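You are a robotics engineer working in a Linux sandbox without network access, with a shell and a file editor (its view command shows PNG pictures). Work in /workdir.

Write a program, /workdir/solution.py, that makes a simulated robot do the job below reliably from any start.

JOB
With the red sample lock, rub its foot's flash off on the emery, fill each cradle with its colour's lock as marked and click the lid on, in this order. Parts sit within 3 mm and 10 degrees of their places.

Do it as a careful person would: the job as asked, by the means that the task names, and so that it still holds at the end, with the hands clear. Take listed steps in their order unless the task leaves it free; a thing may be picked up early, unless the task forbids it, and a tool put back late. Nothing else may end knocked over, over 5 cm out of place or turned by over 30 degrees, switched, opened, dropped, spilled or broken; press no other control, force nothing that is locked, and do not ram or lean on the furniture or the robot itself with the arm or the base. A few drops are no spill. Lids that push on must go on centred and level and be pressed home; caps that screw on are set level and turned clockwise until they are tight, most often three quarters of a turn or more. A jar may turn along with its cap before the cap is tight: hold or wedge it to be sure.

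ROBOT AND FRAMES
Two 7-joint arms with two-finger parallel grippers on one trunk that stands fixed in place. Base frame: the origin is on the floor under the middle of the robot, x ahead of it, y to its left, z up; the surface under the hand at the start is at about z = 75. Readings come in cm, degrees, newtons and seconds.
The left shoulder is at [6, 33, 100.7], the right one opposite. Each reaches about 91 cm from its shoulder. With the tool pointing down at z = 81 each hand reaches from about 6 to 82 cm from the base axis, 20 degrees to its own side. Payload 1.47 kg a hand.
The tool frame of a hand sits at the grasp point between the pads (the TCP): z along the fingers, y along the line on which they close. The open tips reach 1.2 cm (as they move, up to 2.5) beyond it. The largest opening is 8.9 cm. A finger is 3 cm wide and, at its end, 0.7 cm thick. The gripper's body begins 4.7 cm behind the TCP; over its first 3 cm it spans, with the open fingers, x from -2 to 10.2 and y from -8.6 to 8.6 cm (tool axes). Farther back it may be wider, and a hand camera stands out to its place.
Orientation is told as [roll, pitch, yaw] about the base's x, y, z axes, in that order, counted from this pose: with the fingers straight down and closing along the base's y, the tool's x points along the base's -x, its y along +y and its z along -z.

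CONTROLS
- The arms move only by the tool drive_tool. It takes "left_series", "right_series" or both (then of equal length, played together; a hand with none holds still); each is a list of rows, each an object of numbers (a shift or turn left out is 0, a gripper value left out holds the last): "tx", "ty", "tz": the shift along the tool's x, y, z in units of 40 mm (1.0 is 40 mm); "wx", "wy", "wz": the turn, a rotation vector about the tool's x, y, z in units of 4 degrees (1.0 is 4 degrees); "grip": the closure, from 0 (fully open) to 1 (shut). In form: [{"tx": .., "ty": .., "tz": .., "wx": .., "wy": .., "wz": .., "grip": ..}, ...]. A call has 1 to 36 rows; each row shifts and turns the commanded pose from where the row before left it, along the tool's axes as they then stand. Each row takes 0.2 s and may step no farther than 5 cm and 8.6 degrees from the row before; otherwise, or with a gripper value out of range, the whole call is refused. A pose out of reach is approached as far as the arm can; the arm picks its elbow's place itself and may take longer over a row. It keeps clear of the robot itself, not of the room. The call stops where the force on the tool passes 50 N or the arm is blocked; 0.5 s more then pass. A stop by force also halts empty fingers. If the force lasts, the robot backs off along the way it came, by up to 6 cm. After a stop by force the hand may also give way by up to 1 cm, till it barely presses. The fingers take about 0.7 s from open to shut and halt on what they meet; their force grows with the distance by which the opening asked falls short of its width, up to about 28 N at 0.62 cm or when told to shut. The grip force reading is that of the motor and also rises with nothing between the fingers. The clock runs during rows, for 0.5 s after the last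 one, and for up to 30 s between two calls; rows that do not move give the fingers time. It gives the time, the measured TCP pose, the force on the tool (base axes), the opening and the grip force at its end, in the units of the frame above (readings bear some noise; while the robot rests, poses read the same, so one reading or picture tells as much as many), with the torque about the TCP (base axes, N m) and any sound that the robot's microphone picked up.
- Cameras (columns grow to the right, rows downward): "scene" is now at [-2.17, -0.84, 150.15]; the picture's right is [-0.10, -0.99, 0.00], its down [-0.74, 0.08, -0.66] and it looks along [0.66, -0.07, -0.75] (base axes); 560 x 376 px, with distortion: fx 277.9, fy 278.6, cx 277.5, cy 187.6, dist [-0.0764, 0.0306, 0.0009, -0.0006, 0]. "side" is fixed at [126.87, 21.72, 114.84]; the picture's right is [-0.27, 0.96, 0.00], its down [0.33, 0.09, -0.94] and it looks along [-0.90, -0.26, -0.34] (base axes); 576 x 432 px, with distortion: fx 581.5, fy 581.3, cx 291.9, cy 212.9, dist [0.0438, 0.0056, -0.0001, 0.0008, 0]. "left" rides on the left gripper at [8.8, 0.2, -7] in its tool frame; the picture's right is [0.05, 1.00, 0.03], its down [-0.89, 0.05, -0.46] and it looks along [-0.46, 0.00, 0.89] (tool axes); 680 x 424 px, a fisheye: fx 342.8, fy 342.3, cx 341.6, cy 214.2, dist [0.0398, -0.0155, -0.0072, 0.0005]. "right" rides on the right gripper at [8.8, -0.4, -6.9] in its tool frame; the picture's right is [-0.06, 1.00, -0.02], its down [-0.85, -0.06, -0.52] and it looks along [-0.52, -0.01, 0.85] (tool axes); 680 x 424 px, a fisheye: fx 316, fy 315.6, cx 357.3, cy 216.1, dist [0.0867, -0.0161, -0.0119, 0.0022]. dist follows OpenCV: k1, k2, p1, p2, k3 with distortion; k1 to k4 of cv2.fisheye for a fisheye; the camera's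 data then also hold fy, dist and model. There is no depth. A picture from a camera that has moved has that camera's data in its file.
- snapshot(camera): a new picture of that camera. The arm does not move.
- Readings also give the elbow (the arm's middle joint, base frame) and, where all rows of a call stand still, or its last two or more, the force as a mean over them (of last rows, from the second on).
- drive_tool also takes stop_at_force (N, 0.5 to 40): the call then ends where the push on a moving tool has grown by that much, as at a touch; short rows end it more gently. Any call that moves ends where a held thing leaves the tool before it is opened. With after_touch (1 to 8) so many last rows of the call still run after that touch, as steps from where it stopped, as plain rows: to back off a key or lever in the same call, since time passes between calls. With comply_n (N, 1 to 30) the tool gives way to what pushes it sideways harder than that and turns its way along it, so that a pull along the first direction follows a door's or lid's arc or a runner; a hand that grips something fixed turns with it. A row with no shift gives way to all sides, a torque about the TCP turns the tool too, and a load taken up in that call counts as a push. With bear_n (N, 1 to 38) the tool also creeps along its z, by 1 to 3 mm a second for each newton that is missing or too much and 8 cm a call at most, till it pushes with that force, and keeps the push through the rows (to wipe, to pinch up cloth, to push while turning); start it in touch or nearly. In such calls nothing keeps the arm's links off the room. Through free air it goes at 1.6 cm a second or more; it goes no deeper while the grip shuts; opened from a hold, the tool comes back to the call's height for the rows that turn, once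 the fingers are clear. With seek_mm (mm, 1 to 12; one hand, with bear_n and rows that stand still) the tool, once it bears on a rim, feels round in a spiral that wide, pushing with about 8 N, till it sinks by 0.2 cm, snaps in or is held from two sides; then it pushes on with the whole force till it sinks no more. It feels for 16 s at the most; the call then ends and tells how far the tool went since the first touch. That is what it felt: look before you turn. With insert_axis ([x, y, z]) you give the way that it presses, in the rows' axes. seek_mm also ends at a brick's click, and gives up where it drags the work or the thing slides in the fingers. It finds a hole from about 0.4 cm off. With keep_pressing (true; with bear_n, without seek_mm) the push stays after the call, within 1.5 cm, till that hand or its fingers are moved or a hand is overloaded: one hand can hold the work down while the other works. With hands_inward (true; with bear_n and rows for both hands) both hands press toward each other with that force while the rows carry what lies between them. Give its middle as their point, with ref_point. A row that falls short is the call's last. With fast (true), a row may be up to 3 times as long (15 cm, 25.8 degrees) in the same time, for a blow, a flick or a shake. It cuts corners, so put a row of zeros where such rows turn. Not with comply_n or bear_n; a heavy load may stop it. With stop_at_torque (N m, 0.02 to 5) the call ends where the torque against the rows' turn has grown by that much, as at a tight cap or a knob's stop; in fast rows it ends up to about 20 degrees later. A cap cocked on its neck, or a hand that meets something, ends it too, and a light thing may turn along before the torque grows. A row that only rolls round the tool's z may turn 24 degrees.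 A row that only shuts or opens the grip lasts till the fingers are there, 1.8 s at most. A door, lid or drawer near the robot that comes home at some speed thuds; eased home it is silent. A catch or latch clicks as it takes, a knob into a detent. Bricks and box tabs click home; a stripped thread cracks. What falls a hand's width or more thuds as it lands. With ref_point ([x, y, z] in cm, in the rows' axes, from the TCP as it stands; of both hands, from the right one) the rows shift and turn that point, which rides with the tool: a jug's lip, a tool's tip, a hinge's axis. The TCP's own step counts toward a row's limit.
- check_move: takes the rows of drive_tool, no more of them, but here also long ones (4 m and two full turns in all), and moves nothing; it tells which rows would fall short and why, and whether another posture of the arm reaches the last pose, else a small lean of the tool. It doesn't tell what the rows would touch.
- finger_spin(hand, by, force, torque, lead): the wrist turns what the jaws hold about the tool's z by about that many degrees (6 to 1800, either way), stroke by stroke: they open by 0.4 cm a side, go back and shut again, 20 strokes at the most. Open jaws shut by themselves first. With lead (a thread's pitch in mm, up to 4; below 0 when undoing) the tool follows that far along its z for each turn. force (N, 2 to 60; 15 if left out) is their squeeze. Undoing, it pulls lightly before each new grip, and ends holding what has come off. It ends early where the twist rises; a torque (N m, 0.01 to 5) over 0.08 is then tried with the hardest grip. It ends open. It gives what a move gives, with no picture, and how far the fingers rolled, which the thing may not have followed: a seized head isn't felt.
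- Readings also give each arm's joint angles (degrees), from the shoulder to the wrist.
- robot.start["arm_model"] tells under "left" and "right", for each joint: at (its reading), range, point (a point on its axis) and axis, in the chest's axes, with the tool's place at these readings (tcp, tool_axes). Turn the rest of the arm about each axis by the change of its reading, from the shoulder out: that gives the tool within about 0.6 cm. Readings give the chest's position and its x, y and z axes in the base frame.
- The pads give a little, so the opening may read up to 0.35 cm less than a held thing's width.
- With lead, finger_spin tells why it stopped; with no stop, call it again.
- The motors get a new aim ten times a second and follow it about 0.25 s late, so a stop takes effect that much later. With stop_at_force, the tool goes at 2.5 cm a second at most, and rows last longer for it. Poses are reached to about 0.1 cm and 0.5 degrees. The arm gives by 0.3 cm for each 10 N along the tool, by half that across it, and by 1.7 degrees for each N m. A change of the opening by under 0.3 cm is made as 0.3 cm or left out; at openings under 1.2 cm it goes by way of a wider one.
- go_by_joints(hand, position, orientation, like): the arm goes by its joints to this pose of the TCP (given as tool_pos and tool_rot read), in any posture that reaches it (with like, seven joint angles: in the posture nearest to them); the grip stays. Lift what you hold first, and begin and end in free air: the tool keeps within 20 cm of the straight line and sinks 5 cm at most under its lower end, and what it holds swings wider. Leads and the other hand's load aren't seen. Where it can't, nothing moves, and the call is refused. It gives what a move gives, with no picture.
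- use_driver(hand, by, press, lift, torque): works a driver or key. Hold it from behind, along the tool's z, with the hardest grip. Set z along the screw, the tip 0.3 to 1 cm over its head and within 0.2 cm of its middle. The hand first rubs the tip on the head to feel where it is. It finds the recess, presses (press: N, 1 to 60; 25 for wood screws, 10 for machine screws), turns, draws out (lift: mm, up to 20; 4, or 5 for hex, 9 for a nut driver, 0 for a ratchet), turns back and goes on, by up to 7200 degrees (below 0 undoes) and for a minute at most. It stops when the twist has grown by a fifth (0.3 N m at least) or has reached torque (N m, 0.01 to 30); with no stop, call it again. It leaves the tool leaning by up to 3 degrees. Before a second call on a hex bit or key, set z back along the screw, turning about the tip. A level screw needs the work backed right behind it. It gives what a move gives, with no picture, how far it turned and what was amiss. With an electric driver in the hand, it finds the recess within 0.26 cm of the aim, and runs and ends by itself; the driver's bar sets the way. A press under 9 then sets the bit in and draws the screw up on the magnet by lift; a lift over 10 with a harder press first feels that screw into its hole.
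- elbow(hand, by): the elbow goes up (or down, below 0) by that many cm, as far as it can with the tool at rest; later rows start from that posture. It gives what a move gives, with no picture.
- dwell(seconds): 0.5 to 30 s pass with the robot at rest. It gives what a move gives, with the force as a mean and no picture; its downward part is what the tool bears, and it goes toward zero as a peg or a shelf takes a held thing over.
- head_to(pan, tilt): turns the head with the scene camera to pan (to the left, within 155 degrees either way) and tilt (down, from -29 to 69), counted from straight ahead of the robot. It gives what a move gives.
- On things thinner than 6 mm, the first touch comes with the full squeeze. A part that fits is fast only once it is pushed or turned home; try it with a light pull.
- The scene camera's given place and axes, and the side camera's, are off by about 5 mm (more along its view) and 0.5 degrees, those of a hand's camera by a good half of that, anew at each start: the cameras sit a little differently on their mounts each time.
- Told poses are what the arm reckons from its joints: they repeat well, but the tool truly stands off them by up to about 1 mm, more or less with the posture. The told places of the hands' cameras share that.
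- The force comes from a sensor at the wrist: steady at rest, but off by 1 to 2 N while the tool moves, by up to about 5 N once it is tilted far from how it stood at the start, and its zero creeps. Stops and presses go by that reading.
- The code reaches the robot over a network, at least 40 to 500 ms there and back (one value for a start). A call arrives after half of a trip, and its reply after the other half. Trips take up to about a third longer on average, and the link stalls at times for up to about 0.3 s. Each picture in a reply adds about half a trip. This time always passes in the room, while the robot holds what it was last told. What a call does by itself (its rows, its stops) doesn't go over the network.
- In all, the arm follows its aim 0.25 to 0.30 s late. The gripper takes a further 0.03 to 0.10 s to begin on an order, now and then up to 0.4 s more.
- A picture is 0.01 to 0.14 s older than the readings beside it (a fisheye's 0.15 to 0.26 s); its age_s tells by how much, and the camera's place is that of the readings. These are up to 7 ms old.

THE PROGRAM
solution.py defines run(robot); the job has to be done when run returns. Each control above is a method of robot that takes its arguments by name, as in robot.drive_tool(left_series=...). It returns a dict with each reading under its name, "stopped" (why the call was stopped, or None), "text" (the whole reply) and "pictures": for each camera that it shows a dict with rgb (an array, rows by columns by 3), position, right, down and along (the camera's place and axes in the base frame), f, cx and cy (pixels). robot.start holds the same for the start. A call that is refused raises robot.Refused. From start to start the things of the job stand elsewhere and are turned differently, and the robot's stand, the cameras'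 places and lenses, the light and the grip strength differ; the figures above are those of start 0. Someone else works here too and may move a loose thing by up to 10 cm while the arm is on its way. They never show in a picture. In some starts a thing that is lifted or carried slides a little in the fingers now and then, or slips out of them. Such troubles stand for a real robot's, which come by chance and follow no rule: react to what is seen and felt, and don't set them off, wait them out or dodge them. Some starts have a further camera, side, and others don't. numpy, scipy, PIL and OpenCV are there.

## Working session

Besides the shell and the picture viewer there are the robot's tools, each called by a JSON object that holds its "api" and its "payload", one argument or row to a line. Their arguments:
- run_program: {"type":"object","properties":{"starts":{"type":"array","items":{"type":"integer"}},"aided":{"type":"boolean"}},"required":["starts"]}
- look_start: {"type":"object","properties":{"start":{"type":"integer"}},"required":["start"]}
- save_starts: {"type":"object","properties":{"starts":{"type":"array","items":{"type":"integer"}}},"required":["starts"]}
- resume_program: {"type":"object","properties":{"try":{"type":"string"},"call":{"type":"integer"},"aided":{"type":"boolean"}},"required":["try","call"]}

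Start 0 reads:
time_s: 0.0
left_tool_pos: [41.03, 21.41, 109.55]
left_tool_rot: [-0.1, 0.0, -0.1]
left_wrist_force: [0.0, 0.0, 0.0]
left_moment: [0.0, 0.0, 0.0]
left_width: 8.89
left_grip_force: 0.0
left_joint angles: [81.9, -34.6, -45.4, 115.4, -23.8, 90.3, -138.2]
left_elbow: [7.81, 47.0, 126.9]
right_tool_pos: [44.49, -12.67, 100.75]
right_tool_rot: [0.0, 0.0, 0.0]
right_wrist_force: [0.0, 0.0, 0.0]
right_moment: [0.0, 0.0, 0.0]
right_width: 8.89
right_grip_force: 0.1
right_joint angles: [46.4, -8.3, -17.5, 118.8, -2.6, 69.1, -150.0]
right_elbow: [7.69, -33.48, 130.41]
chest position: [-0.01, 0.0, 100.69]
chest axes: [[1.0, -0.0001, 0.0], [0.0001, 1.0, 0.0], [0.0, 0.0, 1.0]]
head pan, tilt: [-6.0, 48.5]
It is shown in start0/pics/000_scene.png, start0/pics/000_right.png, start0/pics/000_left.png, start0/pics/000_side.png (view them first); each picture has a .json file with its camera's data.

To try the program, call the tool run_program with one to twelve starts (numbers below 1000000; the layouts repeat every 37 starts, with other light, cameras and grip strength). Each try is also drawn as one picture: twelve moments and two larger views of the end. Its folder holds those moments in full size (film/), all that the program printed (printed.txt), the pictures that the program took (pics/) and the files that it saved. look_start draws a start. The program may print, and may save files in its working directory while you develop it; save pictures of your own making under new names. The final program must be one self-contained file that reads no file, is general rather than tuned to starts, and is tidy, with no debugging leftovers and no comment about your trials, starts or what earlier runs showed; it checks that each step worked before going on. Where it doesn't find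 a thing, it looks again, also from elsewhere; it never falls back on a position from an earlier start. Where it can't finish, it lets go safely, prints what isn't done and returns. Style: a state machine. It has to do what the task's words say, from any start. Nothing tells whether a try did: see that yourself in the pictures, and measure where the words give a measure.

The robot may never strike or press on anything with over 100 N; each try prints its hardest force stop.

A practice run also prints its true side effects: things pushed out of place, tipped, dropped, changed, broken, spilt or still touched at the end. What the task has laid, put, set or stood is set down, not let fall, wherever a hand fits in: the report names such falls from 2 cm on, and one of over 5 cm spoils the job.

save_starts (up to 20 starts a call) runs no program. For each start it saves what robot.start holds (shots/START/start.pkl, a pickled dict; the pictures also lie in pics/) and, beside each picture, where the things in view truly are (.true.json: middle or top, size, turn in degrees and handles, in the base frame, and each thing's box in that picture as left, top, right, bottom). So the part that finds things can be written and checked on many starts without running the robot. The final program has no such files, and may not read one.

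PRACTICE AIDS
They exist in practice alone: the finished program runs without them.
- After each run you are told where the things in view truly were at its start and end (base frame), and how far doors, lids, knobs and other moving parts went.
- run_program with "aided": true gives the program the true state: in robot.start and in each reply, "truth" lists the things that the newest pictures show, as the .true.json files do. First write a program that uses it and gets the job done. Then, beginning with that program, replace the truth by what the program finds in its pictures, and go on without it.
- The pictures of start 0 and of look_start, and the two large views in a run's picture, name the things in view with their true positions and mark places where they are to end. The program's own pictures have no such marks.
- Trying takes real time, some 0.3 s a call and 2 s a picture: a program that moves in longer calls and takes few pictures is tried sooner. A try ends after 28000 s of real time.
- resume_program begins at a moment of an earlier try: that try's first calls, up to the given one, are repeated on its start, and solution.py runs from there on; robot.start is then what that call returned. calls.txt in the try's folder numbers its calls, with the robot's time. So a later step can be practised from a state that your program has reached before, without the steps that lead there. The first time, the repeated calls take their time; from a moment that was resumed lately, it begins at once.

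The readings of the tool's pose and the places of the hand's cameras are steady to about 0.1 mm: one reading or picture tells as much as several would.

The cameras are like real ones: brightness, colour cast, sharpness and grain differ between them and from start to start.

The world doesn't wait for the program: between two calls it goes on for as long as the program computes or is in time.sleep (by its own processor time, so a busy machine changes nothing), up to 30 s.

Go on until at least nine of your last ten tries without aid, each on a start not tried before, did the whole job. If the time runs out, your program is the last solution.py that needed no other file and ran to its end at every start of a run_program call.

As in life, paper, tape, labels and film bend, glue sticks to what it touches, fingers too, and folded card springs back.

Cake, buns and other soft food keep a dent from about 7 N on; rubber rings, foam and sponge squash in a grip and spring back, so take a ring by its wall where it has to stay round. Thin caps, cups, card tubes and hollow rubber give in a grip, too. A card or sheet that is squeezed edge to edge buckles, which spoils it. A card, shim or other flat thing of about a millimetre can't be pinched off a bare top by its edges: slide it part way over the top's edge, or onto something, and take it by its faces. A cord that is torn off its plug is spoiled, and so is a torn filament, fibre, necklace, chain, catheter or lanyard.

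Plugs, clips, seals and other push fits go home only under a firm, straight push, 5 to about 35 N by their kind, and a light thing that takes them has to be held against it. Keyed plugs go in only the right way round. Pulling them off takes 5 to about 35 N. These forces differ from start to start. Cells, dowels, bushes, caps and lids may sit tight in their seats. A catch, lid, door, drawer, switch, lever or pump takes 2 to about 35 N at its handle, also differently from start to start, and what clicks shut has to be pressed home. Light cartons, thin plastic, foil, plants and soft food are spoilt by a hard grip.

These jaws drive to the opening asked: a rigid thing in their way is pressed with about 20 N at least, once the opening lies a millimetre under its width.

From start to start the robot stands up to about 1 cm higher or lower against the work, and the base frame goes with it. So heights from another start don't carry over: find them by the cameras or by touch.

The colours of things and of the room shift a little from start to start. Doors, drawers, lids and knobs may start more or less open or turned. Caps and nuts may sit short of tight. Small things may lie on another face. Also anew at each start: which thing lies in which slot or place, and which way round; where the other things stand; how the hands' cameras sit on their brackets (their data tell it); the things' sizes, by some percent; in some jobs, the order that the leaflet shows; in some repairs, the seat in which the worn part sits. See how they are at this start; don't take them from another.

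```bash
cd /workdir && ls -laR . | head -50 && cat start0/pics/*.json && nproc && free -g && python3 -c "import cv2, numpy, scipy; print(cv2.__version__, numpy.__version__, scipy.__version__)"
```

```text
.:
total 16
drwxr-xr-x  4 agent agent 4096 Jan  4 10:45 .
drwxr-xr-x 22 root  root  4096 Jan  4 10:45 ..
drwxr-xr-x  2 agent agent 4096 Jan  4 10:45 pics
drwxr-xr-x  3 agent agent 4096 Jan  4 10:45 start0

./pics:
total 8
drwxr-xr-x 2 agent agent 4096 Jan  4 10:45 .
drwxr-xr-x 4 agent agent 4096 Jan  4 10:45 ..

./start0:
total 12
drwxr-xr-x 3 agent agent 4096 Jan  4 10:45 .
drwxr-xr-x 4 agent agent 4096 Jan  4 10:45 ..
drwxr-xr-x 2 agent agent 4096 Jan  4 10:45 pics

./start0/pics:
total 1464
drwxr-xr-x 2 agent agent   4096 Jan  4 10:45 .
drwxr-xr-x 3 agent agent   4096 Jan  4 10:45 ..
-rw-r--r-- 1 agent agent    272 Jan  1  1970 000_left.json
-rw-r--r-- 1 agent agent 408913 Jan  1  1970 000_left.png
-rw-r--r-- 1 agent agent    273 Jan  1  1970 000_right.json
-rw-r--r-- 1 agent agent 389757 Jan  1  1970 000_right.png
-rw-r--r-- 1 agent agent    274 Jan  1  1970 000_scene.json
-rw-r--r-- 1 agent agent 285525 Jan  1  1970 000_scene.png
-rw-r--r-- 1 agent agent    275 Jan  1  1970 000_side.json
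-rw-r--r-- 1 agent agent 384236 Jan  1  1970 000_side.png
{"position": [32.25, 21.72, 116.59], "right": [-0.045, 0.9986, -0.0286], "down": [0.8879, 0.0531, 0.457], "along": [0.4578, -0.0049, -0.889], "f": 342.8, "cx": 341.6, "cy": 214.2, "fy": 342.3, "dist": [0.0398, -0.0155, -0.0072, 0.0005], "model": "fisheye", "age_s": 0.198}{"position": [35.66, -13.11, 107.62], "right": [0.0546, 0.9982, 0.025], "down": [0.8522, -0.0597, 0.5197], "along": [0.5204, -0.0071, -0.854], "f": 316.0, "cx": 357.3, "cy": 216.1, "fy": 315.6, "dist": [0.0867, -0.0161, -0.0119, 0.0022], "model": "fisheye", "age_s": 0.175}{"position": [-2.17, -0.84, 150.15], "right": [-0.1043, -0.9946, 0.0], "down": [-0.7449, 0.0781, -0.6626], "along": [0.659, -0.0691, -0.749], "f": 277.9, "cx": 277.5, "cy": 187.6, "fy": 278.6, "dist": [-0.0764, 0.0306, 0.0009, -0.0006, 0], "model": "radial", "age_s": 0.048}{"position": [126.87, 21.72, 114.84], "right": [-0.2738, 0.9618, 0.0], "down": [0.3258, 0.0928, -0.9409], "along": [-0.9049, -0.2576, -0.3388], "f": 581.5, "cx": 291.9, "cy": 212.9, "fy": 581.3, "dist": [0.0438, 0.0056, -0.0001, 0.0008, 0], "model": "radial", "age_s": 0.106}2
               total        used        free      shared  buff/cache   available
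Mem:               3           0           3           0           0           3
Swap:              0           0           0
4.12.0 2.3.5 1.16.1
```

View /workdir/start0/pics/000_scene.png

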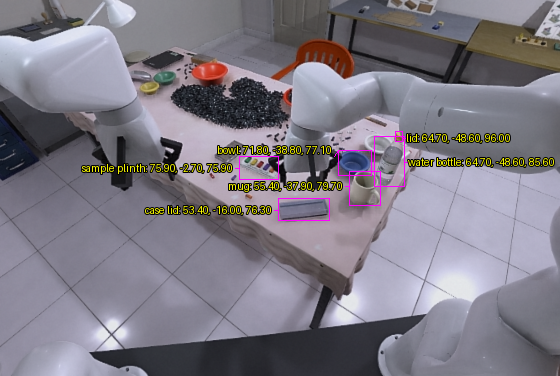

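View /workdir/start0/pics/000_right.png

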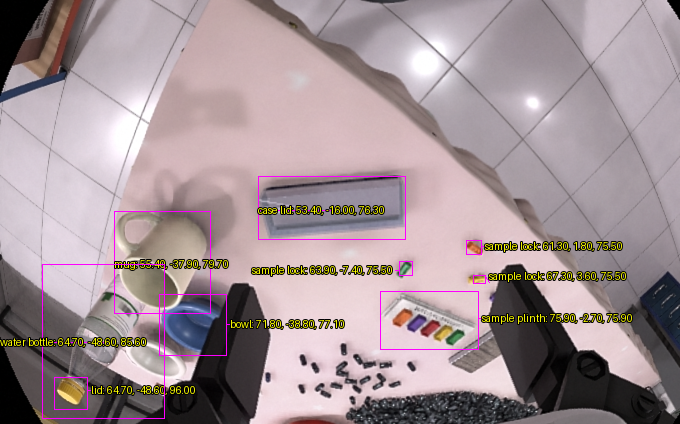

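View /workdir/start0/pics/000_left.png

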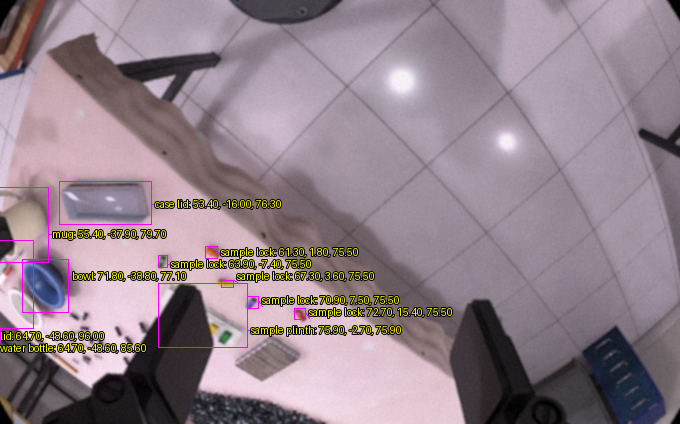

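View /workdir/start0/pics/000_side.png

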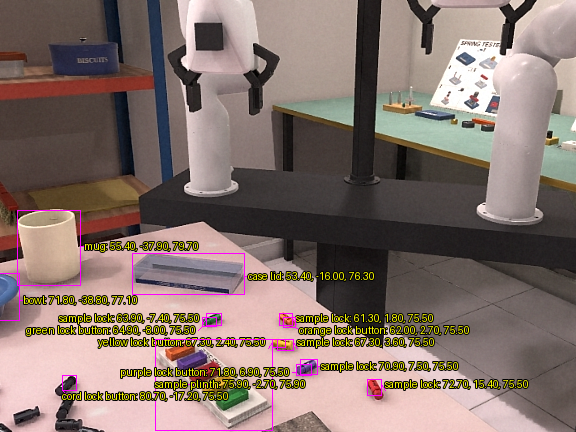

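{"api": "save_starts", "payload": {
  "starts": [0,1,2,3,4,5,6,7,8,9,10,11,12,13,14,15,16,17,18,19]
}}

```text
shots/0: start.pkl, pics/000_scene.true.json, pics/000_right.true.json, pics/000_left.true.json, pics/000_side.true.json
shots/1: start.pkl, pics/000_scene.true.json, pics/000_right.true.json, pics/000_left.true.json, pics/000_side.true.json
shots/2: start.pkl, pics/000_scene.true.json, pics/000_right.true.json, pics/000_left.true.json, pics/000_side.true.json
shots/3: start.pkl, pics/000_scene.true.json, pics/000_right.true.json, pics/000_left.true.json, pics/000_side.true.json
shots/4: start.pkl, pics/000_scene.true.json, pics/000_right.true.json, pics/000_left.true.json, pics/000_side.true.json
shots/5: start.pkl, pics/000_scene.true.json, pics/000_right.true.json, pics/000_left.true.json, pics/000_side.true.json
shots/6: start.pkl, pics/000_scene.true.json, pics/000_right.true.json, pics/000_left.true.json, pics/000_side.true.json
shots/7: start.pkl, pics/000_scene.true.json, pics/000_right.true.json, pics/000_left.true.json, pics/000_side.true.json
shots/8: start.pkl, pics/000_scene.true.json, pics/000_right.true.json, pics/000_left.true.json, pics/000_side.true.json
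shots/9: start.pkl, pics/000_scene.true.json, pics/000_right.true.json, pics/000_left.true.json, pics/000_side.true.json
shots/10: start.pkl, pics/000_scene.true.json, pics/000_right.true.json, pics/000_left.true.json, pics/000_side.true.json
shots/11: start.pkl, pics/000_scene.true.json, pics/000_right.true.json, pics/000_left.true.json, pics/000_side.true.json
shots/12: start.pkl, pics/000_scene.true.json, pics/000_right.true.json, pics/000_left.true.json, pics/000_side.true.json
shots/13: start.pkl, pics/000_scene.true.json, pics/000_right.true.json, pics/000_left.true.json, pics/000_side.true.json
shots/14: start.pkl, pics/000_scene.true.json, pics/000_right.true.json, pics/000_left.true.json, pics/000_side.true.json
shots/15: start.pkl, pics/000_scene.true.json, pics/000_right.true.json, pics/000_left.true.json, pics/000_side.true.json
shots/16: start.pkl, pics/000_scene.true.json, pics/000_right.true.json, pics/000_left.true.json, pics/000_side.true.json
shots/17: start.pkl, pics/000_scene.true.json, pics/000_right.true.json, pics/000_left.true.json, pics/000_side.true.json
shots/18: start.pkl, pics/000_scene.true.json, pics/000_right.true.json, pics/000_left.true.json, pics/000_side.true.json
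shots/19: start.pkl, pics/000_scene.true.json, pics/000_right.true.json, pics/000_left.true.json, pics/000_side.true.json
```

```bash
cd /workdir && ls shots/0 shots/0/pics; for c in scene right left side; do echo == $c; cat shots/0/pics/000_$c.true.json; echo; done; python3 -c "
import pickle
d=pickle.load(open('shots/0/start.pkl','rb'))
for k,v in d.items():
    if k=='pictures':
        for c,p in v.items(): print(c,{a:(b if a!='rgb' else b.shape) for a,b in p.items()})
    else: print(k,repr(v))
"
```

```text
shots/0:
pics
start.pkl

shots/0/pics:
000_left.json
000_left.png
000_left.true.json
000_right.json
000_right.png
000_right.true.json
000_scene.json
000_scene.png
000_scene.true.json
000_side.json
000_side.png
000_side.true.json
== scene
{"time_s": 0.0, "things": [{"name": "sample lock", "centre": [72.7, 15.4, 75.5], "size": [1.1, 1.1, 1.6], "yaw": -62.0, "tilt": 90, "foot_top_z": [75.0, 76.0]}, {"name": "sample lock", "centre": [63.9, -7.4, 75.5], "size": [1.1, 1.1, 1.6], "yaw": -120.0, "tilt": 90, "foot_top_z": [75.0, 76.0]}, {"name": "sample lock", "centre": [67.3, 3.6, 75.5], "size": [1.1, 1.1, 1.6], "yaw": -180.0, "tilt": 90, "foot_top_z": [75.0, 76.0]}, {"name": "sample lock", "centre": [70.9, 7.5, 75.5], "size": [1.1, 1.1, 1.6], "yaw": -125.0, "tilt": 90, "foot_top_z": [75.0, 76.0]}, {"name": "sample lock", "centre": [61.3, 1.8, 75.5], "size": [1.1, 1.1, 1.6], "yaw": -38.0, "tilt": 90, "foot_top_z": [75.0, 76.0]}, {"name": "case lid", "centre": [53.4, -16.0, 76.3], "size": [16.0, 5.4, 2.7], "yaw": -88.0, "tilt": 0, "foot_top_z": [75.0, 77.7], "box": [278, 198, 329, 220]}, {"name": "green lock button", "centre": [64.9, -8.0, 75.5], "moves": "slides", "axis": [-0.87, 0.49, 0.0], "now": -0.0, "shut_open": [0.0, 0.4]}, {"name": "orange lock button", "centre":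 [62.0, 2.7, 75.5], "moves": "slides", "axis": [-0.62, -0.79, 0.0], "now": -0.0, "shut_open": [0.0, 0.4]}, {"name": "mug", "centre": [55.4, -37.9, 79.7], "size": [11.5, 7.8, 9.5], "yaw": -157.0, "tilt": 0, "foot_top_z": [75.0, 84.4], "handles": [[50.5, -40.0, 80.5]], "box": [349, 171, 380, 205]}, {"name": "yellow lock button", "centre": [67.3, 2.4, 75.5], "moves": "slides", "axis": [0.0, 1.0, 0.0], "now": -0.0, "shut_open": [0.0, 0.4]}, {"name": "lid", "centre": [64.7, -48.6, 96.0], "size": [3.2, 3.2, 1.3], "yaw": 83.0, "tilt": 0, "foot_top_z": [95.3, 96.6], "box": [395, 131, 402, 141]}, {"name": "sample plinth", "centre": [75.9, -2.7, 75.9], "size": [16.0, 5.4, 1.9], "yaw": -125.0, "tilt": 0, "foot_top_z": [75.0, 76.9], "box": [239, 156, 278, 179]}, {"name": "purple lock button", "centre": [71.8, 6.9, 75.5], "moves": "slides", "axis": [-0.82, 0.57, 0.0], "now": -0.0, "shut_open": [0.0, 0.4]}, {"name": "cord lock button", "centre": [80.7, -17.2, 75.5], "moves": "slides", "axis": [1.0, -0.02, 0.0], "now": -0.0, "shut_open": [0.0, 0.4]}, {"name": "bowl", "centre": [71.8, -38.8, 77.1], "size": [12.3, 12.3, 4.2], "yaw": 60.0, "tilt": 0, "foot_top_z": [75.0, 79.2], "box": [338, 150, 371, 175]}, {"name": "water bottle", "centre": [64.7, -48.6, 85.6], "size": [6.4, 6.4, 21.3], "yaw": 83.0, "tilt": 0, "foot_top_z": [75.0, 96.3], "box": [374, 136, 404, 186]}]}
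== right
{"time_s": 0.0, "things": [{"name": "sample lock", "centre": [72.7, 15.4, 75.5], "size": [1.1, 1.1, 1.6], "yaw": -62.0, "tilt": 90, "foot_top_z": [75.0, 76.0]}, {"name": "sample lock", "centre": [63.9, -7.4, 75.5], "size": [1.1, 1.1, 1.6], "yaw": -120.0, "tilt": 90, "foot_top_z": [75.0, 76.0], "box": [399, 261, 412, 275]}, {"name": "sample lock", "centre": [67.3, 3.6, 75.5], "size": [1.1, 1.1, 1.6], "yaw": -180.0, "tilt": 90, "foot_top_z": [75.0, 76.0], "box": [473, 275, 485, 283]}, {"name": "sample lock", "centre": [70.9, 7.5, 75.5], "size": [1.1, 1.1, 1.6], "yaw": -125.0, "tilt": 90, "foot_top_z": [75.0, 76.0]}, {"name": "sample lock", "centre": [61.3, 1.8, 75.5], "size": [1.1, 1.1, 1.6], "yaw": -38.0, "tilt": 90, "foot_top_z": [75.0, 76.0], "box": [466, 240, 481, 254]}, {"name": "case lid", "centre": [53.4, -16.0, 76.3], "size": [16.0, 5.4, 2.7], "yaw": -88.0, "tilt": 0, "foot_top_z": [75.0, 77.7], "box": [258, 176, 405, 239]}, {"name": "green lock button", "centre": [64.9, -8.0, 75.5], "moves": "slides", "axis": [-0.87, 0.49, 0.0], "now": -0.0, "shut_open": [0.0, 0.4]}, {"name": "orange lock button", "centre": [62.0, 2.7, 75.5], "moves": "slides", "axis": [-0.62, -0.79, 0.0], "now": -0.0, "shut_open": [0.0, 0.4]}, {"name": "mug", "centre": [55.4, -37.9, 79.7], "size": [11.5, 7.8, 9.5], "yaw": -157.0, "tilt": 0, "foot_top_z": [75.0, 84.4], "handles": [[50.5, -40.0, 80.5]], "box": [114, 211, 210, 313]}, {"name": "yellow lock button", "centre": [67.3, 2.4, 75.5], "moves": "slides", "axis": [0.0, 1.0, 0.0], "now": -0.0, "shut_open": [0.0, 0.4]}, {"name": "lid", "centre": [64.7, -48.6, 96.0], "size": [3.2, 3.2, 1.3], "yaw": 83.0, "tilt": 0, "foot_top_z": [95.3, 96.6], "box": [54, 377, 87, 409]}, {"name": "sample plinth", "centre": [75.9, -2.7, 75.9], "size": [16.0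, 5.4, 1.9], "yaw": -125.0, "tilt": 0, "foot_top_z": [75.0, 76.9], "box": [380, 291, 478, 349]}, {"name": "purple lock button", "centre": [71.8, 6.9, 75.5], "moves": "slides", "axis": [-0.82, 0.57, 0.0], "now": -0.0, "shut_open": [0.0, 0.4]}, {"name": "cord lock button", "centre": [80.7, -17.2, 75.5], "moves": "slides", "axis": [1.0, -0.02, 0.0], "now": -0.0, "shut_open": [0.0, 0.4]}, {"name": "bowl", "centre": [71.8, -38.8, 77.1], "size": [12.3, 12.3, 4.2], "yaw": 60.0, "tilt": 0, "foot_top_z": [75.0, 79.2], "box": [159, 294, 226, 355]}, {"name": "water bottle", "centre": [64.7, -48.6, 85.6], "size": [6.4, 6.4, 21.3], "yaw": 83.0, "tilt": 0, "foot_top_z": [75.0, 96.3], "box": [42, 264, 164, 418]}]}
== left
{"time_s": 0.0, "things": [{"name": "sample lock", "centre": [72.7, 15.4, 75.5], "size": [1.1, 1.1, 1.6], "yaw": -62.0, "tilt": 90, "foot_top_z": [75.0, 76.0], "box": [294, 308, 305, 319]}, {"name": "sample lock", "centre": [63.9, -7.4, 75.5], "size": [1.1, 1.1, 1.6], "yaw": -120.0, "tilt": 90, "foot_top_z": [75.0, 76.0], "box": [158, 255, 167, 267]}, {"name": "sample lock", "centre": [67.3, 3.6, 75.5], "size": [1.1, 1.1, 1.6], "yaw": -180.0, "tilt": 90, "foot_top_z": [75.0, 76.0], "box": [221, 280, 233, 287]}, {"name": "sample lock", "centre": [70.9, 7.5, 75.5], "size": [1.1, 1.1, 1.6], "yaw": -125.0, "tilt": 90, "foot_top_z": [75.0, 76.0], "box": [247, 296, 258, 308]}, {"name": "sample lock", "centre": [61.3, 1.8, 75.5], "size": [1.1, 1.1, 1.6], "yaw": -38.0, "tilt": 90, "foot_top_z": [75.0, 76.0], "box": [205, 246, 217, 258]}, {"name": "case lid", "centre": [53.4, -16.0, 76.3], "size": [16.0, 5.4, 2.7], "yaw": -88.0, "tilt": 0, "foot_top_z": [75.0, 77.7], "box": [59, 181, 151, 224]}, {"name": "green lock button", "centre": [64.9, -8.0, 75.5], "moves": "slides", "axis":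 [-0.87, 0.49, 0.0], "now": -0.0, "shut_open": [0.0, 0.4]}, {"name": "orange lock button", "centre": [62.0, 2.7, 75.5], "moves": "slides", "axis": [-0.62, -0.79, 0.0], "now": -0.0, "shut_open": [0.0, 0.4]}, {"name": "mug", "centre": [55.4, -37.9, 79.7], "size": [11.5, 7.8, 9.5], "yaw": -157.0, "tilt": 0, "foot_top_z": [75.0, 84.4], "handles": [[50.5, -40.0, 80.5]], "box": [-10, 187, 48, 262]}, {"name": "yellow lock button", "centre": [67.3, 2.4, 75.5], "moves": "slides", "axis": [0.0, 1.0, 0.0], "now": -0.0, "shut_open": [0.0, 0.4]}, {"name": "lid", "centre": [64.7, -48.6, 96.0], "size": [3.2, 3.2, 1.3], "yaw": 83.0, "tilt": 0, "foot_top_z": [95.3, 96.6], "box": [-44, 299, -37, 310]}, {"name": "sample plinth", "centre": [75.9, -2.7, 75.9], "size": [16.0, 5.4, 1.9], "yaw": -125.0, "tilt": 0, "foot_top_z": [75.0, 76.9], "box": [158, 283, 247, 347]}, {"name": "purple lock button", "centre": [71.8, 6.9, 75.5], "moves": "slides", "axis": [-0.82, 0.57, 0.0], "now": -0.0, "shut_open": [0.0, 0.4]}, {"name": "cord lock button", "centre": [80.7, -17.2, 75.5], "moves": "slides", "axis": [1.0, -0.02, 0.0], "now": -0.0, "shut_open": [0.0, 0.4]}, {"name": "bowl", "centre": [71.8, -38.8, 77.1], "size": [12.3, 12.3, 4.2], "yaw": 60.0, "tilt": 0, "foot_top_z": [75.0, 79.2], "box": [22, 259, 68, 312]}, {"name": "water bottle", "centre": [64.7, -48.6, 85.6], "size": [6.4, 6.4, 21.3], "yaw": 83.0, "tilt": 0, "foot_top_z": [75.0, 96.3], "box": [-45, 240, 33, 328]}]}
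== side
{"time_s": 0.0, "things": [{"name": "sample lock", "centre": [72.7, 15.4, 75.5], "size": [1.1, 1.1, 1.6], "yaw": -62.0, "tilt": 90, "foot_top_z": [75.0, 76.0], "box": [367, 379, 381, 395]}, {"name": "sample lock", "centre": [63.9, -7.4, 75.5], "size": [1.1, 1.1, 1.6], "yaw": -120.0, "tilt": 90, "foot_top_z": [75.0, 76.0], "box": [206, 313, 221, 325]}, {"name": "sample lock", "centre": [67.3, 3.6, 75.5], "size": [1.1, 1.1, 1.6], "yaw": -180.0, "tilt": 90, "foot_top_z": [75.0, 76.0], "box": [277, 339, 293, 350]}, {"name": "sample lock", "centre": [70.9, 7.5, 75.5], "size": [1.1, 1.1, 1.6], "yaw": -125.0, "tilt": 90, "foot_top_z": [75.0, 76.0], "box": [300, 359, 317, 374]}, {"name": "sample lock", "centre": [61.3, 1.8, 75.5], "size": [1.1, 1.1, 1.6], "yaw": -38.0, "tilt": 90, "foot_top_z": [75.0, 76.0], "box": [279, 313, 292, 325]}, {"name": "case lid", "centre": [53.4, -16.0, 76.3], "size": [16.0, 5.4, 2.7], "yaw": -88.0, "tilt": 0, "foot_top_z": [75.0, 77.7], "box": [132, 253, 244, 294]}, {"name": "green lock button", "centre": [64.9, -8.0, 75.5], "moves": "slides", "axis": [-0.87, 0.49, 0.0], "now": -0.0, "shut_open": [0.0, 0.4], "box": [202, 317, 216, 326]}, {"name": "orange lock button", "centre": [62.0, 2.7, 75.5], "moves": "slides", "axis": [-0.62, -0.79, 0.0], "now": -0.0, "shut_open": [0.0, 0.4], "box": [283, 317, 295, 327]}, {"name": "mug", "centre": [55.4, -37.9, 79.7], "size": [11.5, 7.8, 9.5], "yaw": -157.0, "tilt": 0, "foot_top_z": [75.0, 84.4], "handles": [[50.5, -40.0, 80.5]], "box": [17, 210, 80, 285]}, {"name": "yellow lock button", "centre": [67.3, 2.4, 75.5], "moves": "slides", "axis": [0.0, 1.0, 0.0], "now": -0.0, "shut_open": [0.0, 0.4], "box": [272, 339, 285, 347]}, {"name": "lid", "centre": [64.7, -48.6, 96.0], "size": [3.2, 3.2, 1.3], "yaw":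 83.0, "tilt": 0, "foot_top_z": [95.3, 96.6]}, {"name": "sample plinth", "centre": [75.9, -2.7, 75.9], "size": [16.0, 5.4, 1.9], "yaw": -125.0, "tilt": 0, "foot_top_z": [75.0, 76.9], "box": [155, 339, 272, 430]}, {"name": "purple lock button", "centre": [71.8, 6.9, 75.5], "moves": "slides", "axis": [-0.82, 0.57, 0.0], "now": -0.0, "shut_open": [0.0, 0.4], "box": [296, 364, 311, 375]}, {"name": "cord lock button", "centre": [80.7, -17.2, 75.5], "moves": "slides", "axis": [1.0, -0.02, 0.0], "now": -0.0, "shut_open": [0.0, 0.4], "box": [62, 375, 76, 390]}, {"name": "bowl", "centre": [71.8, -38.8, 77.1], "size": [12.3, 12.3, 4.2], "yaw": 60.0, "tilt": 0, "foot_top_z": [75.0, 79.2], "box": [-3, 273, 19, 320]}, {"name": "water bottle", "centre": [64.7, -48.6, 85.6], "size": [6.4, 6.4, 21.3], "yaw": 83.0, "tilt": 0, "foot_top_z": [75.0, 96.3]}]}
stopped None
text 'time_s: 0.0\nleft_tool_pos: [41.03, 21.41, 109.55]\nleft_tool_rot: [-0.1, 0.0, -0.1]\nleft_wrist_force: [0.0, 0.0, 0.0]\nleft_moment: [0.0, 0.0, 0.0]\nleft_width: 8.89\nleft_grip_force: 0.0\nleft_joint angles: [81.9, -34.6, -45.4, 115.4, -23.8, 90.3, -138.2]\nleft_elbow: [7.81, 47.0, 126.9]\nright_tool_pos: [44.49, -12.67, 100.75]\nright_tool_rot: [0.0, 0.0, 0.0]\nright_wrist_force: [0.0, 0.0, 0.0]\nright_moment: [0.0, 0.0, 0.0]\nright_width: 8.89\nright_grip_force: 0.1\nright_joint angles: [46.4, -8.3, -17.5, 118.8, -2.6, 69.1, -150.0]\nright_elbow: [7.69, -33.48, 130.41]\nchest position: [-0.01, 0.0, 100.69]\nchest axes: [[1.0, -0.0001, 0.0], [0.0001, 1.0, 0.0], [0.0, 0.0, 1.0]]\nhead pan, tilt: [-6.0, 48.5]'
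time_s 0.0
left_tool_pos [41.03, 21.41, 109.55]
left_tool_rot [-0.1, 0.0, -0.1]
left_wrist_force [0.0, 0.0, 0.0]
left_moment [0.0, 0.0, 0.0]
left_width 8.89
left_grip_force 0.0
left_joint angles [81.9, -34.6, -45.4, 115.4, -23.8, 90.3, -138.2]
left_elbow [7.81, 47.0, 126.9]
right_tool_pos [44.49, -12.67, 100.75]
right_tool_rot [0.0, 0.0, 0.0]
right_wrist_force [0.0, 0.0, 0.0]
right_moment [0.0, 0.0, 0.0]
right_width 8.89
right_grip_force 0.1
right_joint angles [46.4, -8.3, -17.5, 118.8, -2.6, 69.1, -150.0]
right_elbow [7.69, -33.48, 130.41]
chest position [-0.01, 0.0, 100.69]
chest axes [[1.0, -0.0001, 0.0], [0.0001, 1.0, 0.0], [0.0, 0.0, 1.0]]
head pan, tilt [-6.0, 48.5]
scene {'position': array([ -2.17,  -0.84, 150.15]), 'right': array([-0.1043, -0.9946,  0.    ]), 'down': array([-0.7449,  0.0781, -0.6626]), 'along': array([ 0.659 , -0.0691, -0.749 ]), 'f': 277.9, 'cx': 277.5, 'cy': 187.6, 'fy': 278.6, 'dist': array([-0.0764,  0.0306,  0.0009, -0.0006,  0.    ]), 'model': 'radial', 'age_s': 0.048, 'rgb': (376, 560, 3)}
right {'position': array([ 35.66, -13.11, 107.62]), 'right': array([0.0546, 0.9982, 0.025 ]), 'down': array([ 0.8522, -0.0597,  0.5197]), 'along': array([ 0.5204, -0.0071, -0.854 ]), 'f': 316.0, 'cx': 357.3, 'cy': 216.1, 'fy': 315.6, 'dist': array([ 0.0867, -0.0161, -0.0119,  0.0022]), 'model': 'fisheye', 'age_s': 0.175, 'rgb': (424, 680, 3)}
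left {'position': array([ 32.25,  21.72, 116.59]), 'right': array([-0.045 ,  0.9986, -0.0286]), 'down': array([0.8879, 0.0531, 0.457 ]), 'along': array([ 0.4578, -0.0049, -0.889 ]), 'f': 342.8, 'cx': 341.6, 'cy': 214.2, 'fy': 342.3, 'dist': array([ 0.0398, -0.0155, -0.0072,  0.0005]), 'model': 'fisheye', 'age_s': 0.198, 'rgb': (424, 680, 3)}
side {'position': array([126.87,  21.72, 114.84]), 'right': array([-0.2738,  0.9618,  0.    ]), 'down': array([ 0.3258,  0.0928, -0.9409]), 'along': array([-0.9049, -0.2576, -0.3388]), 'f': 581.5, 'cx': 291.9, 'cy': 212.9, 'fy': 581.3, 'dist': array([ 0.0438,  0.0056, -0.0001,  0.0008,  0.    ]), 'model': 'radial', 'age_s': 0.106, 'rgb': (432, 576, 3)}
arm_model {'left': {'at': [81.86, -34.6, -45.41, 115.41, -23.8, 90.34, -138.22], 'range': [[-175.0, 175.0], [-116.0, 118.0], [-175.0, 175.0], [-3.0, 181.0], [-175.0, 175.0], [-95.0, 178.0], [-175.0, 175.0]], 'point': [[6.0, 33.0, 0.0], [6.0, 33.0, 0.0], [3.64, 49.47, 24.12], [7.78, 47.0, 26.21], [35.35, 26.52, 33.53], [35.35, 26.52, 33.53], [41.01, 21.44, 23.84]], 'axis': [[0.0, 0.0, -1.0], [0.9899, 0.1416, 0.0], [0.0804, -0.5622, -0.8231], [0.612, 0.6796, -0.4044], [-0.7451, 0.6669, -0.0069], [0.6669, 0.7451, -0.0009], [0.0, 0.0013, 1.0]], 'slides': [False, False, False, False, False, False, False], 'tcp': [41.01, 21.42, 8.86], 'tool_axes': [[-1.0, 0.0008, 0.0], [0.0008, 1.0, -0.0013], [0.0, -0.0013, -1.0]]}, 'right': {'at': [46.36, -8.25, -17.46, 118.79, -2.63, 69.14, -149.97], 'range': [[-175.0, 175.0], [-116.0, 118.0], [-175.0, 175.0], [-3.0, 181.0], [-175.0, 175.0], [-95.0, 178.0], [-175.0, 175.0]], 'point': [[6.0, -33.0, 0.0], [6.0, -33.0, 0.0], [3.1, -36.04, 29.0], [7.66, -33.54, 29.72], [37.93, -16.47, 24.73], [37.93, -16.47, 24.73], [44.51, -12.67, 15.03]], 'axis': [[0.0, 0.0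, 1.0], [-0.7237, 0.6902, 0.0], [-0.0991, -0.1039, 0.9896], [-0.4854, 0.8732, 0.0431], [0.809, 0.4673, -0.3566], [-0.5001, 0.866, 0.0002], [-0.0006, -0.0001, -1.0]], 'slides': [False, False, False, False, False, False, False], 'tcp': [44.5, -12.67, 0.05], 'tool_axes': [[-1.0, 0.0004, 0.0006], [0.0004, 1.0, -0.0001], [-0.0006, -0.0001, -1.0]]}}
```

```bash
cd /workdir && mkdir -p tmp && cat > tmp/summ.py <<'E'
import json,glob,pickle,sys
import numpy as np
for s in sorted(int(p.split('/')[-1]) for p in glob.glob('shots/*')):
    d=pickle.load(open(f'shots/{s}/start.pkl','rb'))
    T={}
    for f in glob.glob(f'shots/{s}/pics/*.true.json'):
        for t in json.load(open(f))['things']:
            T[(t['name'],tuple(t.get('centre',t.get('top',[]))))]=t
    print('== start',s,list(d['pictures']),d['left_tool_pos'],d['right_tool_pos'],d['head pan, tilt'], {c:(p['f'],p['rgb'].shape[:2],p['model']) for c,p in d['pictures'].items()})
    for k,t in sorted(T.items()):
        if 'button' in k[0]: 
            if 'red' in k[0]: print('   ',k)
            continue
        print('   ',k[0],k[1],t.get('size'),t.get('yaw'),t.get('tilt'))
E
python3 tmp/summ.py | head -150
```

```text
== start 0 ['scene', 'right', 'left', 'side'] [41.03, 21.41, 109.55] [44.49, -12.67, 100.75] [-6.0, 48.5] {'scene': (277.9, (376, 560), 'radial'), 'right': (316.0, (424, 680), 'fisheye'), 'left': (342.8, (424, 680), 'fisheye'), 'side': (581.5, (432, 576), 'radial')}
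    bowl (71.8, -38.8, 77.1) [12.3, 12.3, 4.2] 60.0 0
    case lid (53.4, -16.0, 76.3) [16.0, 5.4, 2.7] -88.0 0
    lid (64.7, -48.6, 96.0) [3.2, 3.2, 1.3] 83.0 0
    mug (55.4, -37.9, 79.7) [11.5, 7.8, 9.5] -157.0 0
    sample lock (61.3, 1.8, 75.5) [1.1, 1.1, 1.6] -38.0 90
    sample lock (63.9, -7.4, 75.5) [1.1, 1.1, 1.6] -120.0 90
    sample lock (67.3, 3.6, 75.5) [1.1, 1.1, 1.6] -180.0 90
    sample lock (70.9, 7.5, 75.5) [1.1, 1.1, 1.6] -125.0 90
    sample lock (72.7, 15.4, 75.5) [1.1, 1.1, 1.6] -62.0 90
    sample plinth (75.9, -2.7, 75.9) [16.0, 5.4, 1.9] -125.0 0
    water bottle (64.7, -48.6, 85.6) [6.4, 6.4, 21.3] 83.0 0
== start 1 ['scene', 'right', 'left', 'side'] [38.99, 50.87, 107.28] [55.24, 0.41, 97.88] [29.6, 55.8] {'scene': (223.6, (376, 560), 'radial'), 'right': (318.9, (424, 680), 'fisheye'), 'left': (307.4, (424, 680), 'fisheye'), 'side': (549.5, (432, 576), 'radial')}
    bowl (71.4, 11.9, 76.4) [11.5, 11.5, 4.4] 107.0 0
    case lid (38.3, 14.0, 75.6) [16.0, 5.4, 2.7] -57.0 0
    cord lock (74.3, 20.9, 74.8) [1.1, 1.1, 1.6] -179.0 90
    emery pad (52.0, 57.2, 74.9) [7.0, 12.0, 1.4] -91.0 0
    lid (73.3, -3.1, 95.2) [3.2, 3.2, 1.3] 103.0 0
    mug (61.7, 0.8, 79.1) [11.8, 7.9, 9.6] -171.0 0
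    ('red lock button', (43.6, 55.7, 74.8))
    sample lock (38.6, 25.3, 74.8) [1.1, 1.1, 1.6] -125.0 90
    sample lock (41.2, 43.3, 74.8) [1.1, 1.1, 1.6] -103.0 90
    sample lock (42.9, 38.2, 74.8) [1.1, 1.1, 1.6] -122.0 90
    sample lock (42.9, 54.8, 74.8) [1.1, 1.1, 1.6] -38.0 90
    sample lock (43.0, 28.0, 74.8) [1.1, 1.1, 1.6] -26.0 90
    sample plinth (49.9, 39.5, 75.2) [16.0, 5.4, 1.9] -81.0 0
    water bottle (73.3, -3.1, 84.9) [6.4, 6.4, 21.3] 103.0 0
== start 2 ['scene', 'right', 'left', 'side'] [36.17, 14.99, 108.69] [44.13, -13.93, 102.34] [-9.8, 48.0] {'scene': (311.9, (376, 560), 'radial'), 'right': (348.8, (424, 680), 'fisheye'), 'left': (341.1, (424, 680), 'fisheye'), 'side': (581.5, (432, 576), 'radial')}
    bowl (68.1, -38.0, 78.1) [12.8, 12.8, 4.5] 46.0 0
    case lid (59.0, -22.1, 77.2) [16.0, 5.4, 2.7] 104.0 0
    cord lock (79.0, -18.1, 76.4) [1.1, 1.1, 1.6] -5.0 90
    lid (58.9, -50.8, 96.9) [3.2, 3.2, 1.3] 50.0 0
    mug (48.5, -40.0, 80.6) [11.6, 7.8, 9.5] 175.0 0
    sample lock (55.1, -4.9, 76.4) [1.1, 1.1, 1.6] 147.0 90
    sample lock (65.3, 1.2, 76.4) [1.1, 1.1, 1.6] -104.0 90
    sample lock (67.7, 13.3, 76.4) [1.1, 1.1, 1.6] -82.0 90
    sample lock (69.1, 8.6, 76.4) [1.1, 1.1, 1.6] -53.0 90
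    sample lock (73.7, 9.4, 76.4) [1.1, 1.1, 1.6] -127.0 90
    sample plinth (73.5, -3.5, 76.8) [16.0, 5.4, 1.9] -162.0 0
    water bottle (58.9, -50.8, 86.5) [6.4, 6.4, 21.3] 50.0 0
== start 3 ['scene', 'right', 'left', 'side'] [42.03, 19.31, 101.09] [44.82, -11.59, 102.94] [-6.7, 52.8] {'scene': (306.8, (376, 560), 'radial'), 'right': (310.4, (424, 680), 'fisheye'), 'left': (304.1, (424, 680), 'fisheye'), 'side': (575.8, (432, 576), 'radial')}
    bowl (64.8, -37.0, 77.0) [12.6, 12.6, 4.2] 21.0 0
    case lid (44.1, -15.0, 76.2) [16.0, 5.4, 2.7] -16.0 0
    cord lock (74.5, -14.9, 75.4) [1.1, 1.1, 1.6] 1.0 90
    lid (59.5, -48.4, 95.9) [3.2, 3.2, 1.3] 70.0 0
    mug (49.2, -39.2, 79.5) [11.2, 7.6, 9.2] 152.0 0
    ('red lock button', (69.2, 13.7, 75.4))
    sample lock (50.9, 2.6, 75.4) [1.1, 1.1, 1.6] -178.0 90
    sample lock (52.8, 5.6, 75.4) [1.1, 1.1, 1.6] 177.0 90
    sample lock (56.2, 9.3, 75.4) [1.1, 1.1, 1.6] -50.0 90
    sample lock (58.0, -1.5, 75.4) [1.1, 1.1, 1.6] -149.0 90
    sample lock (68.2, 13.1, 75.4) [1.1, 1.1, 1.6] -61.0 90
    sample plinth (65.9, -1.4, 75.8) [16.0, 5.4, 1.9] -110.0 0
== start 4 ['scene', 'right', 'left', 'side'] [43.68, 46.85, 105.61] [45.92, 6.17, 103.05] [20.5, 50.5] {'scene': (306.3, (376, 560), 'radial'), 'right': (307.7, (424, 680), 'fisheye'), 'left': (300.8, (424, 680), 'fisheye'), 'side': (587.3, (432, 576), 'radial')}
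    bowl (74.2, 4.4, 78.2) [11.7, 11.7, 4.8] 34.0 0
    case lid (52.7, 9.4, 77.2) [16.0, 5.4, 2.7] 102.0 0
    emery pad (50.7, 55.6, 76.5) [7.0, 12.0, 1.4] -127.0 0
    lid (77.8, -9.5, 96.8) [3.2, 3.2, 1.3] 91.0 0
    mug (64.9, -8.8, 80.5) [11.3, 7.6, 9.3] -139.0 0
    ('red lock button', (55.2, 46.2, 76.4))
    sample lock (43.7, 29.5, 76.4) [1.1, 1.1, 1.6] -79.0 90
    sample lock (44.3, 36.6, 76.4) [1.1, 1.1, 1.6] -24.0 90
    sample lock (46.1, 18.5, 76.4) [1.1, 1.1, 1.6] -160.0 90
    sample lock (48.8, 47.2, 76.4) [1.1, 1.1, 1.6] -139.0 90
    sample lock (54.3, 45.6, 76.4) [1.1, 1.1, 1.6] -55.0 90
    sample plinth (55.5, 34.3, 76.8) [16.0, 5.4, 1.9] -42.0 0
== start 5 ['scene', 'right', 'left', 'side'] [39.89, 47.24, 107.66] [38.66, 6.15, 106.07] [22.5, 54.7] {'scene': (275.2, (376, 560), 'radial'), 'right': (314.6, (424, 680), 'fisheye'), 'left': (328.8, (424, 680), 'fisheye'), 'side': (593.2, (432, 576), 'radial')}
    case lid (46.6, 14.9, 76.1) [16.0, 5.4, 2.7] -56.0 0
    emery pad (46.3, 54.7, 75.4) [7.0, 12.0, 1.4] -97.0 0
    lid (69.6, -2.2, 95.7) [3.2, 3.2, 1.3] 97.0 0
    mug (58.3, 1.2, 79.2) [10.9, 7.4, 9.0] -89.0 0
    ('red lock button', (35.3, 54.4, 75.3))
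    sample lock (34.5, 38.2, 75.3) [1.1, 1.1, 1.6] -73.0 90
    sample lock (34.5, 53.5, 75.3) [1.1, 1.1, 1.6] -42.0 90
    sample lock (36.6, 48.1, 75.3) [1.1, 1.1, 1.6] -26.0 90
    sample lock (39.9, 47.0, 75.3) [1.1, 1.1, 1.6] -122.0 90
    sample lock (42.6, 25.3, 75.3) [1.1, 1.1, 1.6] -154.0 90
    sample plinth (46.9, 40.1, 75.7) [16.0, 5.4, 1.9] -94.0 0
    springless cord lock (59.8, 47.1, 75.3) [1.1, 1.1, 1.6] 64.0 90
== start 6 ['scene', 'right', 'left', 'side'] [37.77, 51.74, 108.98] [45.4, 9.04, 102.08] [22.4, 53.6] {'scene': (295.5, (376, 560), 'radial'), 'right': (318.6, (424, 680), 'fisheye'), 'left': (326.1, (424, 680), 'fisheye'), 'side': (570.1, (432, 576), 'radial')}
    bowl (70.7, 2.4, 76.8) [13.2, 13.2, 4.7] 56.0 0
    case lid (52.6, 5.6, 75.7) [16.0, 5.4, 2.7] 49.0 0
    lid (73.3, -11.9, 95.4) [3.2, 3.2, 1.3] 104.0 0
    mug (59.7, -12.3, 79.3) [11.9, 8.0, 9.8] -130.0 0
    ('red lock button', (38.8, 38.6, 74.9))
    sample lock (35.6, 18.7, 74.9) [1.1, 1.1, 1.6] -161.0 90
    sample lock (38.0, 37.8, 74.9) [1.1, 1.1, 1.6] -43.0 90
    sample lock (38.5, 30.3, 74.9) [1.1, 1.1, 1.6] -121.0 90
    sample lock (43.6, 24.7, 74.9) [1.1, 1.1, 1.6] -56.0 90
    sample lock (54.9, 18.0, 74.9) [1.1, 1.1, 1.6] 39.0 90
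    sample plinth (53.6, 31.2, 75.3) [16.0, 5.4, 1.9] -70.0 0
== start 7 ['scene', 'right', 'left', 'side'] [37.67, 51.75, 106.46] [46.27, 0.29, 105.56] [26.0, 54.0] {'scene': (254.2, (376, 560), 'radial'), 'right': (316.1, (424, 680), 'fisheye'), 'left': (306.1, (424, 680), 'fisheye'), 'side': (587.3, (432, 576), 'radial')}
    case lid (44.4, 10.8, 76.8) [16.0, 5.4, 2.7] -63.0 0
    emery pad (51.3, 55.8, 76.1) [7.0, 12.0, 1.4] -133.0 0
    lid (77.0, -4.4, 96.4) [3.2, 3.2, 1.3] 126.0 0
    mug (63.5, -0.8, 79.9) [10.9, 7.3, 8.9] -72.0 0
    ('red lock button', (41.2, 56.4, 76.0))
    sample lock (36.2, 33.7, 76.0) [1.1, 1.1, 1.6] -14.0 90
    sample lock (40.1, 50.9, 76.0) [1.1, 1.1, 1.6] -117.0 90
    sample lock (41.1, 55.3, 76.0) [1.1, 1.1, 1.6] -2.0 90
    sample lock (41.6, 29.7, 76.0) [1.1, 1.1, 1.6] -57.0 90
    sample lock (49.3, 25.0, 76.0) [1.1, 1.1, 1.6] -155.0 90
    sample plinth (49.2, 38.4, 76.4) [16.0, 5.4, 1.9] -134.0 0
    water bottle (77.0, -4.4, 86.1) [6.4, 6.4, 21.3] 126.0 0
== start 8 ['scene', 'right', 'left', 'side'] [35.77, 16.14, 109.6] [41.3, -20.94, 109.0] [-7.2, 49.1] {'scene': (321.9, (376, 560), 'radial'), 'right': (306.1, (424, 680), 'fisheye'), 'left': (323.6, (424, 680), 'fisheye'), 'side': (573.5, (432, 576), 'radial')}
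    case lid (51.5, -20.3, 77.3) [16.0, 5.4, 2.7] 152.0 0
    lid (58.9, -58.8, 97.0) [3.2, 3.2, 1.3] 74.0 0
    mug (53.0, -47.2, 81.1) [12.5, 8.4, 10.2] -162.0 0
    sample lock (57.8, -7.9, 76.5) [1.1, 1.1, 1.6] 142.0 90
    sample lock (67.3, 1.7, 76.5) [1.1, 1.1, 1.6] -40.0 90
    sample lock (67.5, -8.4, 76.5) [1.1, 1.1, 1.6] -118.0 90
    sample lock (69.8, 6.6, 76.5) [1.1, 1.1, 1.6] -78.0 90
    sample lock (73.4, 4.4, 76.5) [1.1, 1.1, 1.6] -169.0 90
== start 9 ['scene', 'right', 'left', 'side'] [44.86, 47.61, 106.28] [46.27, 2.07, 107.61] [25.0, 53.6] {'scene': (286.4, (376, 560), 'radial'), 'right': (343.8, (424, 680), 'fisheye'), 'left': (333.9, (424, 680), 'fisheye'), 'side': (575.8, (432, 576), 'radial')}
    case lid (43.9, 13.0, 77.1) [16.0, 5.4, 2.7] -133.0 0
    emery pad (55.1, 55.5, 76.5) [7.0, 12.0, 1.4] -66.0 0
    lid (75.9, -8.7, 96.8) [3.2, 3.2, 1.3] 80.0 0
    mug (61.9, -9.2, 80.2) [10.7, 7.2, 8.8] 176.0 0
    ('red lock button', (58.2, 46.9, 76.3))
    sample lock (47.6, 32.0, 76.3) [1.1, 1.1, 1.6] -162.0 90
    sample lock (49.8, 40.2, 76.3) [1.1, 1.1, 1.6] -29.0 90
    sample lock (51.0, 26.1, 76.3) [1.1, 1.1, 1.6] -53.0 90
    sample lock (57.2, 46.5, 76.3) [1.1, 1.1, 1.6] -70.0 90
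    sample lock (62.0, 46.4, 76.3) [1.1, 1.1, 1.6] -95.0 90
    sample plinth (57.6, 34.6, 76.7) [16.0, 5.4, 1.9] -83.0 0
    water bottle (75.9, -8.7, 86.4) [6.4, 6.4, 21.3] 80.0 0
== start 10 ['scene', 'right', 'left', 'side'] [43.17, 16.57, 101.83] [37.08, -12.54, 109.08] [-8.0, 50.8] {'scene': (299.2, (376, 560), 'radial'), 'right': (320.8, (424, 680), 'fisheye'), 'left': (319.5, (424, 680), 'fisheye'), 'side': (599.1, (432, 576), 'radial')}
    case lid (53.2, -14.4, 76.4) [16.0, 5.4, 2.7] 109.0 0
    lid (57.4, -47.6, 96.0) [3.2, 3.2, 1.3] 63.0 0
    mug (49.5, -34.2, 79.5) [10.8, 7.3, 8.9] -171.0 0
    ('red lock button', (67.0, 17.7, 75.6))
    sample lock (51.9, -3.5, 75.6) [1.1, 1.1, 1.6] 153.0 90
    sample lock (59.3, 7.7, 75.6) [1.1, 1.1, 1.6] -24.0 90
    sample lock (62.6, -9.5, 75.6) [1.1, 1.1, 1.6] -130.0 90
    sample lock (66.2, 16.9, 75.6) [1.1, 1.1, 1.6] -43.0 90
    sample lock (75.9, 11.4, 75.6) [1.1, 1.1, 1.6] -153.0 90
    sample plinth (68.5, -0.7, 76.0) [16.0, 5.4, 1.9] -89.0 0
== start 11 ['scene', 'right', 'left', 'side'] [46.65, 26.01, 100.56] [45.73, -7.25, 101.16] [-1.3, 49.1] {'scene': (260.8, (376, 560), 'radial'), 'right': (311.9, (424, 680), 'fisheye'), 'left': (311.0, (424, 680), 'fisheye'), 'side': (587.3, (432, 576), 'radial')}
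    case lid (55.5, -10.8, 75.4) [16.0, 5.4, 2.7] -30.0 0
    lid (64.2, -42.4, 95.0) [3.2, 3.2, 1.3] 99.0 0
    mug (57.0, -34.4, 78.7) [11.3, 7.6, 9.2] -145.0 0
    ('red lock button', (72.9, 24.6, 74.6))
    sample lock (59.6, 1.8, 74.6) [1.1, 1.1, 1.6] 155.0 90
    sample lock (65.8, 9.9, 74.6) [1.1, 1.1, 1.6] -88.0 90
    sample lock (68.9, 13.5, 74.6) [1.1, 1.1, 1.6] -27.0 90
    sample lock (71.9, 24.0, 74.6) [1.1, 1.1, 1.6] -58.0 90
    sample lock (73.2, 18.6, 74.6) [1.1, 1.1, 1.6] -121.0 90
    sample plinth (73.4, 4.4, 75.0) [16.0, 5.4, 1.9] -123.0 0
    water bottle (64.2, -42.4, 84.7) [6.4, 6.4, 21.3] 99.0 0
== start 12 ['scene', 'right', 'left', 'side'] [44.43, 25.89, 101.56] [44.06, -14.08, 98.93] [0.2, 51.7] {'scene': (227.0, (376, 560), 'radial'), 'right': (334.3, (424, 680), 'fisheye'), 'left': (317.6, (424, 680), 'fisheye'), 'side': (599.1, (432, 576), 'radial')}Exception ignored on flushing sys.stdout:
BrokenPipeError: [Errno 32] Broken pipe
```

```bash
cd /workdir && python3 -c "
from PIL import Image
ims=[Image.open(f'shots/{s}/pics/000_scene.png').convert('RGB').resize((560,376)) for s in range(12)]
W=Image.new('RGB',(560*3,376*4))
for i,im in enumerate(ims): W.paste(im,(560*(i%3),376*(i//3)))
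W.save('tmp/m.png')
im=Image.open('shots/0/pics/000_side.png').crop((120,240,400,432)).resize((1400,960),Image.BICUBIC); im.save('tmp/a.png')
"
```

```text
(no output)
```

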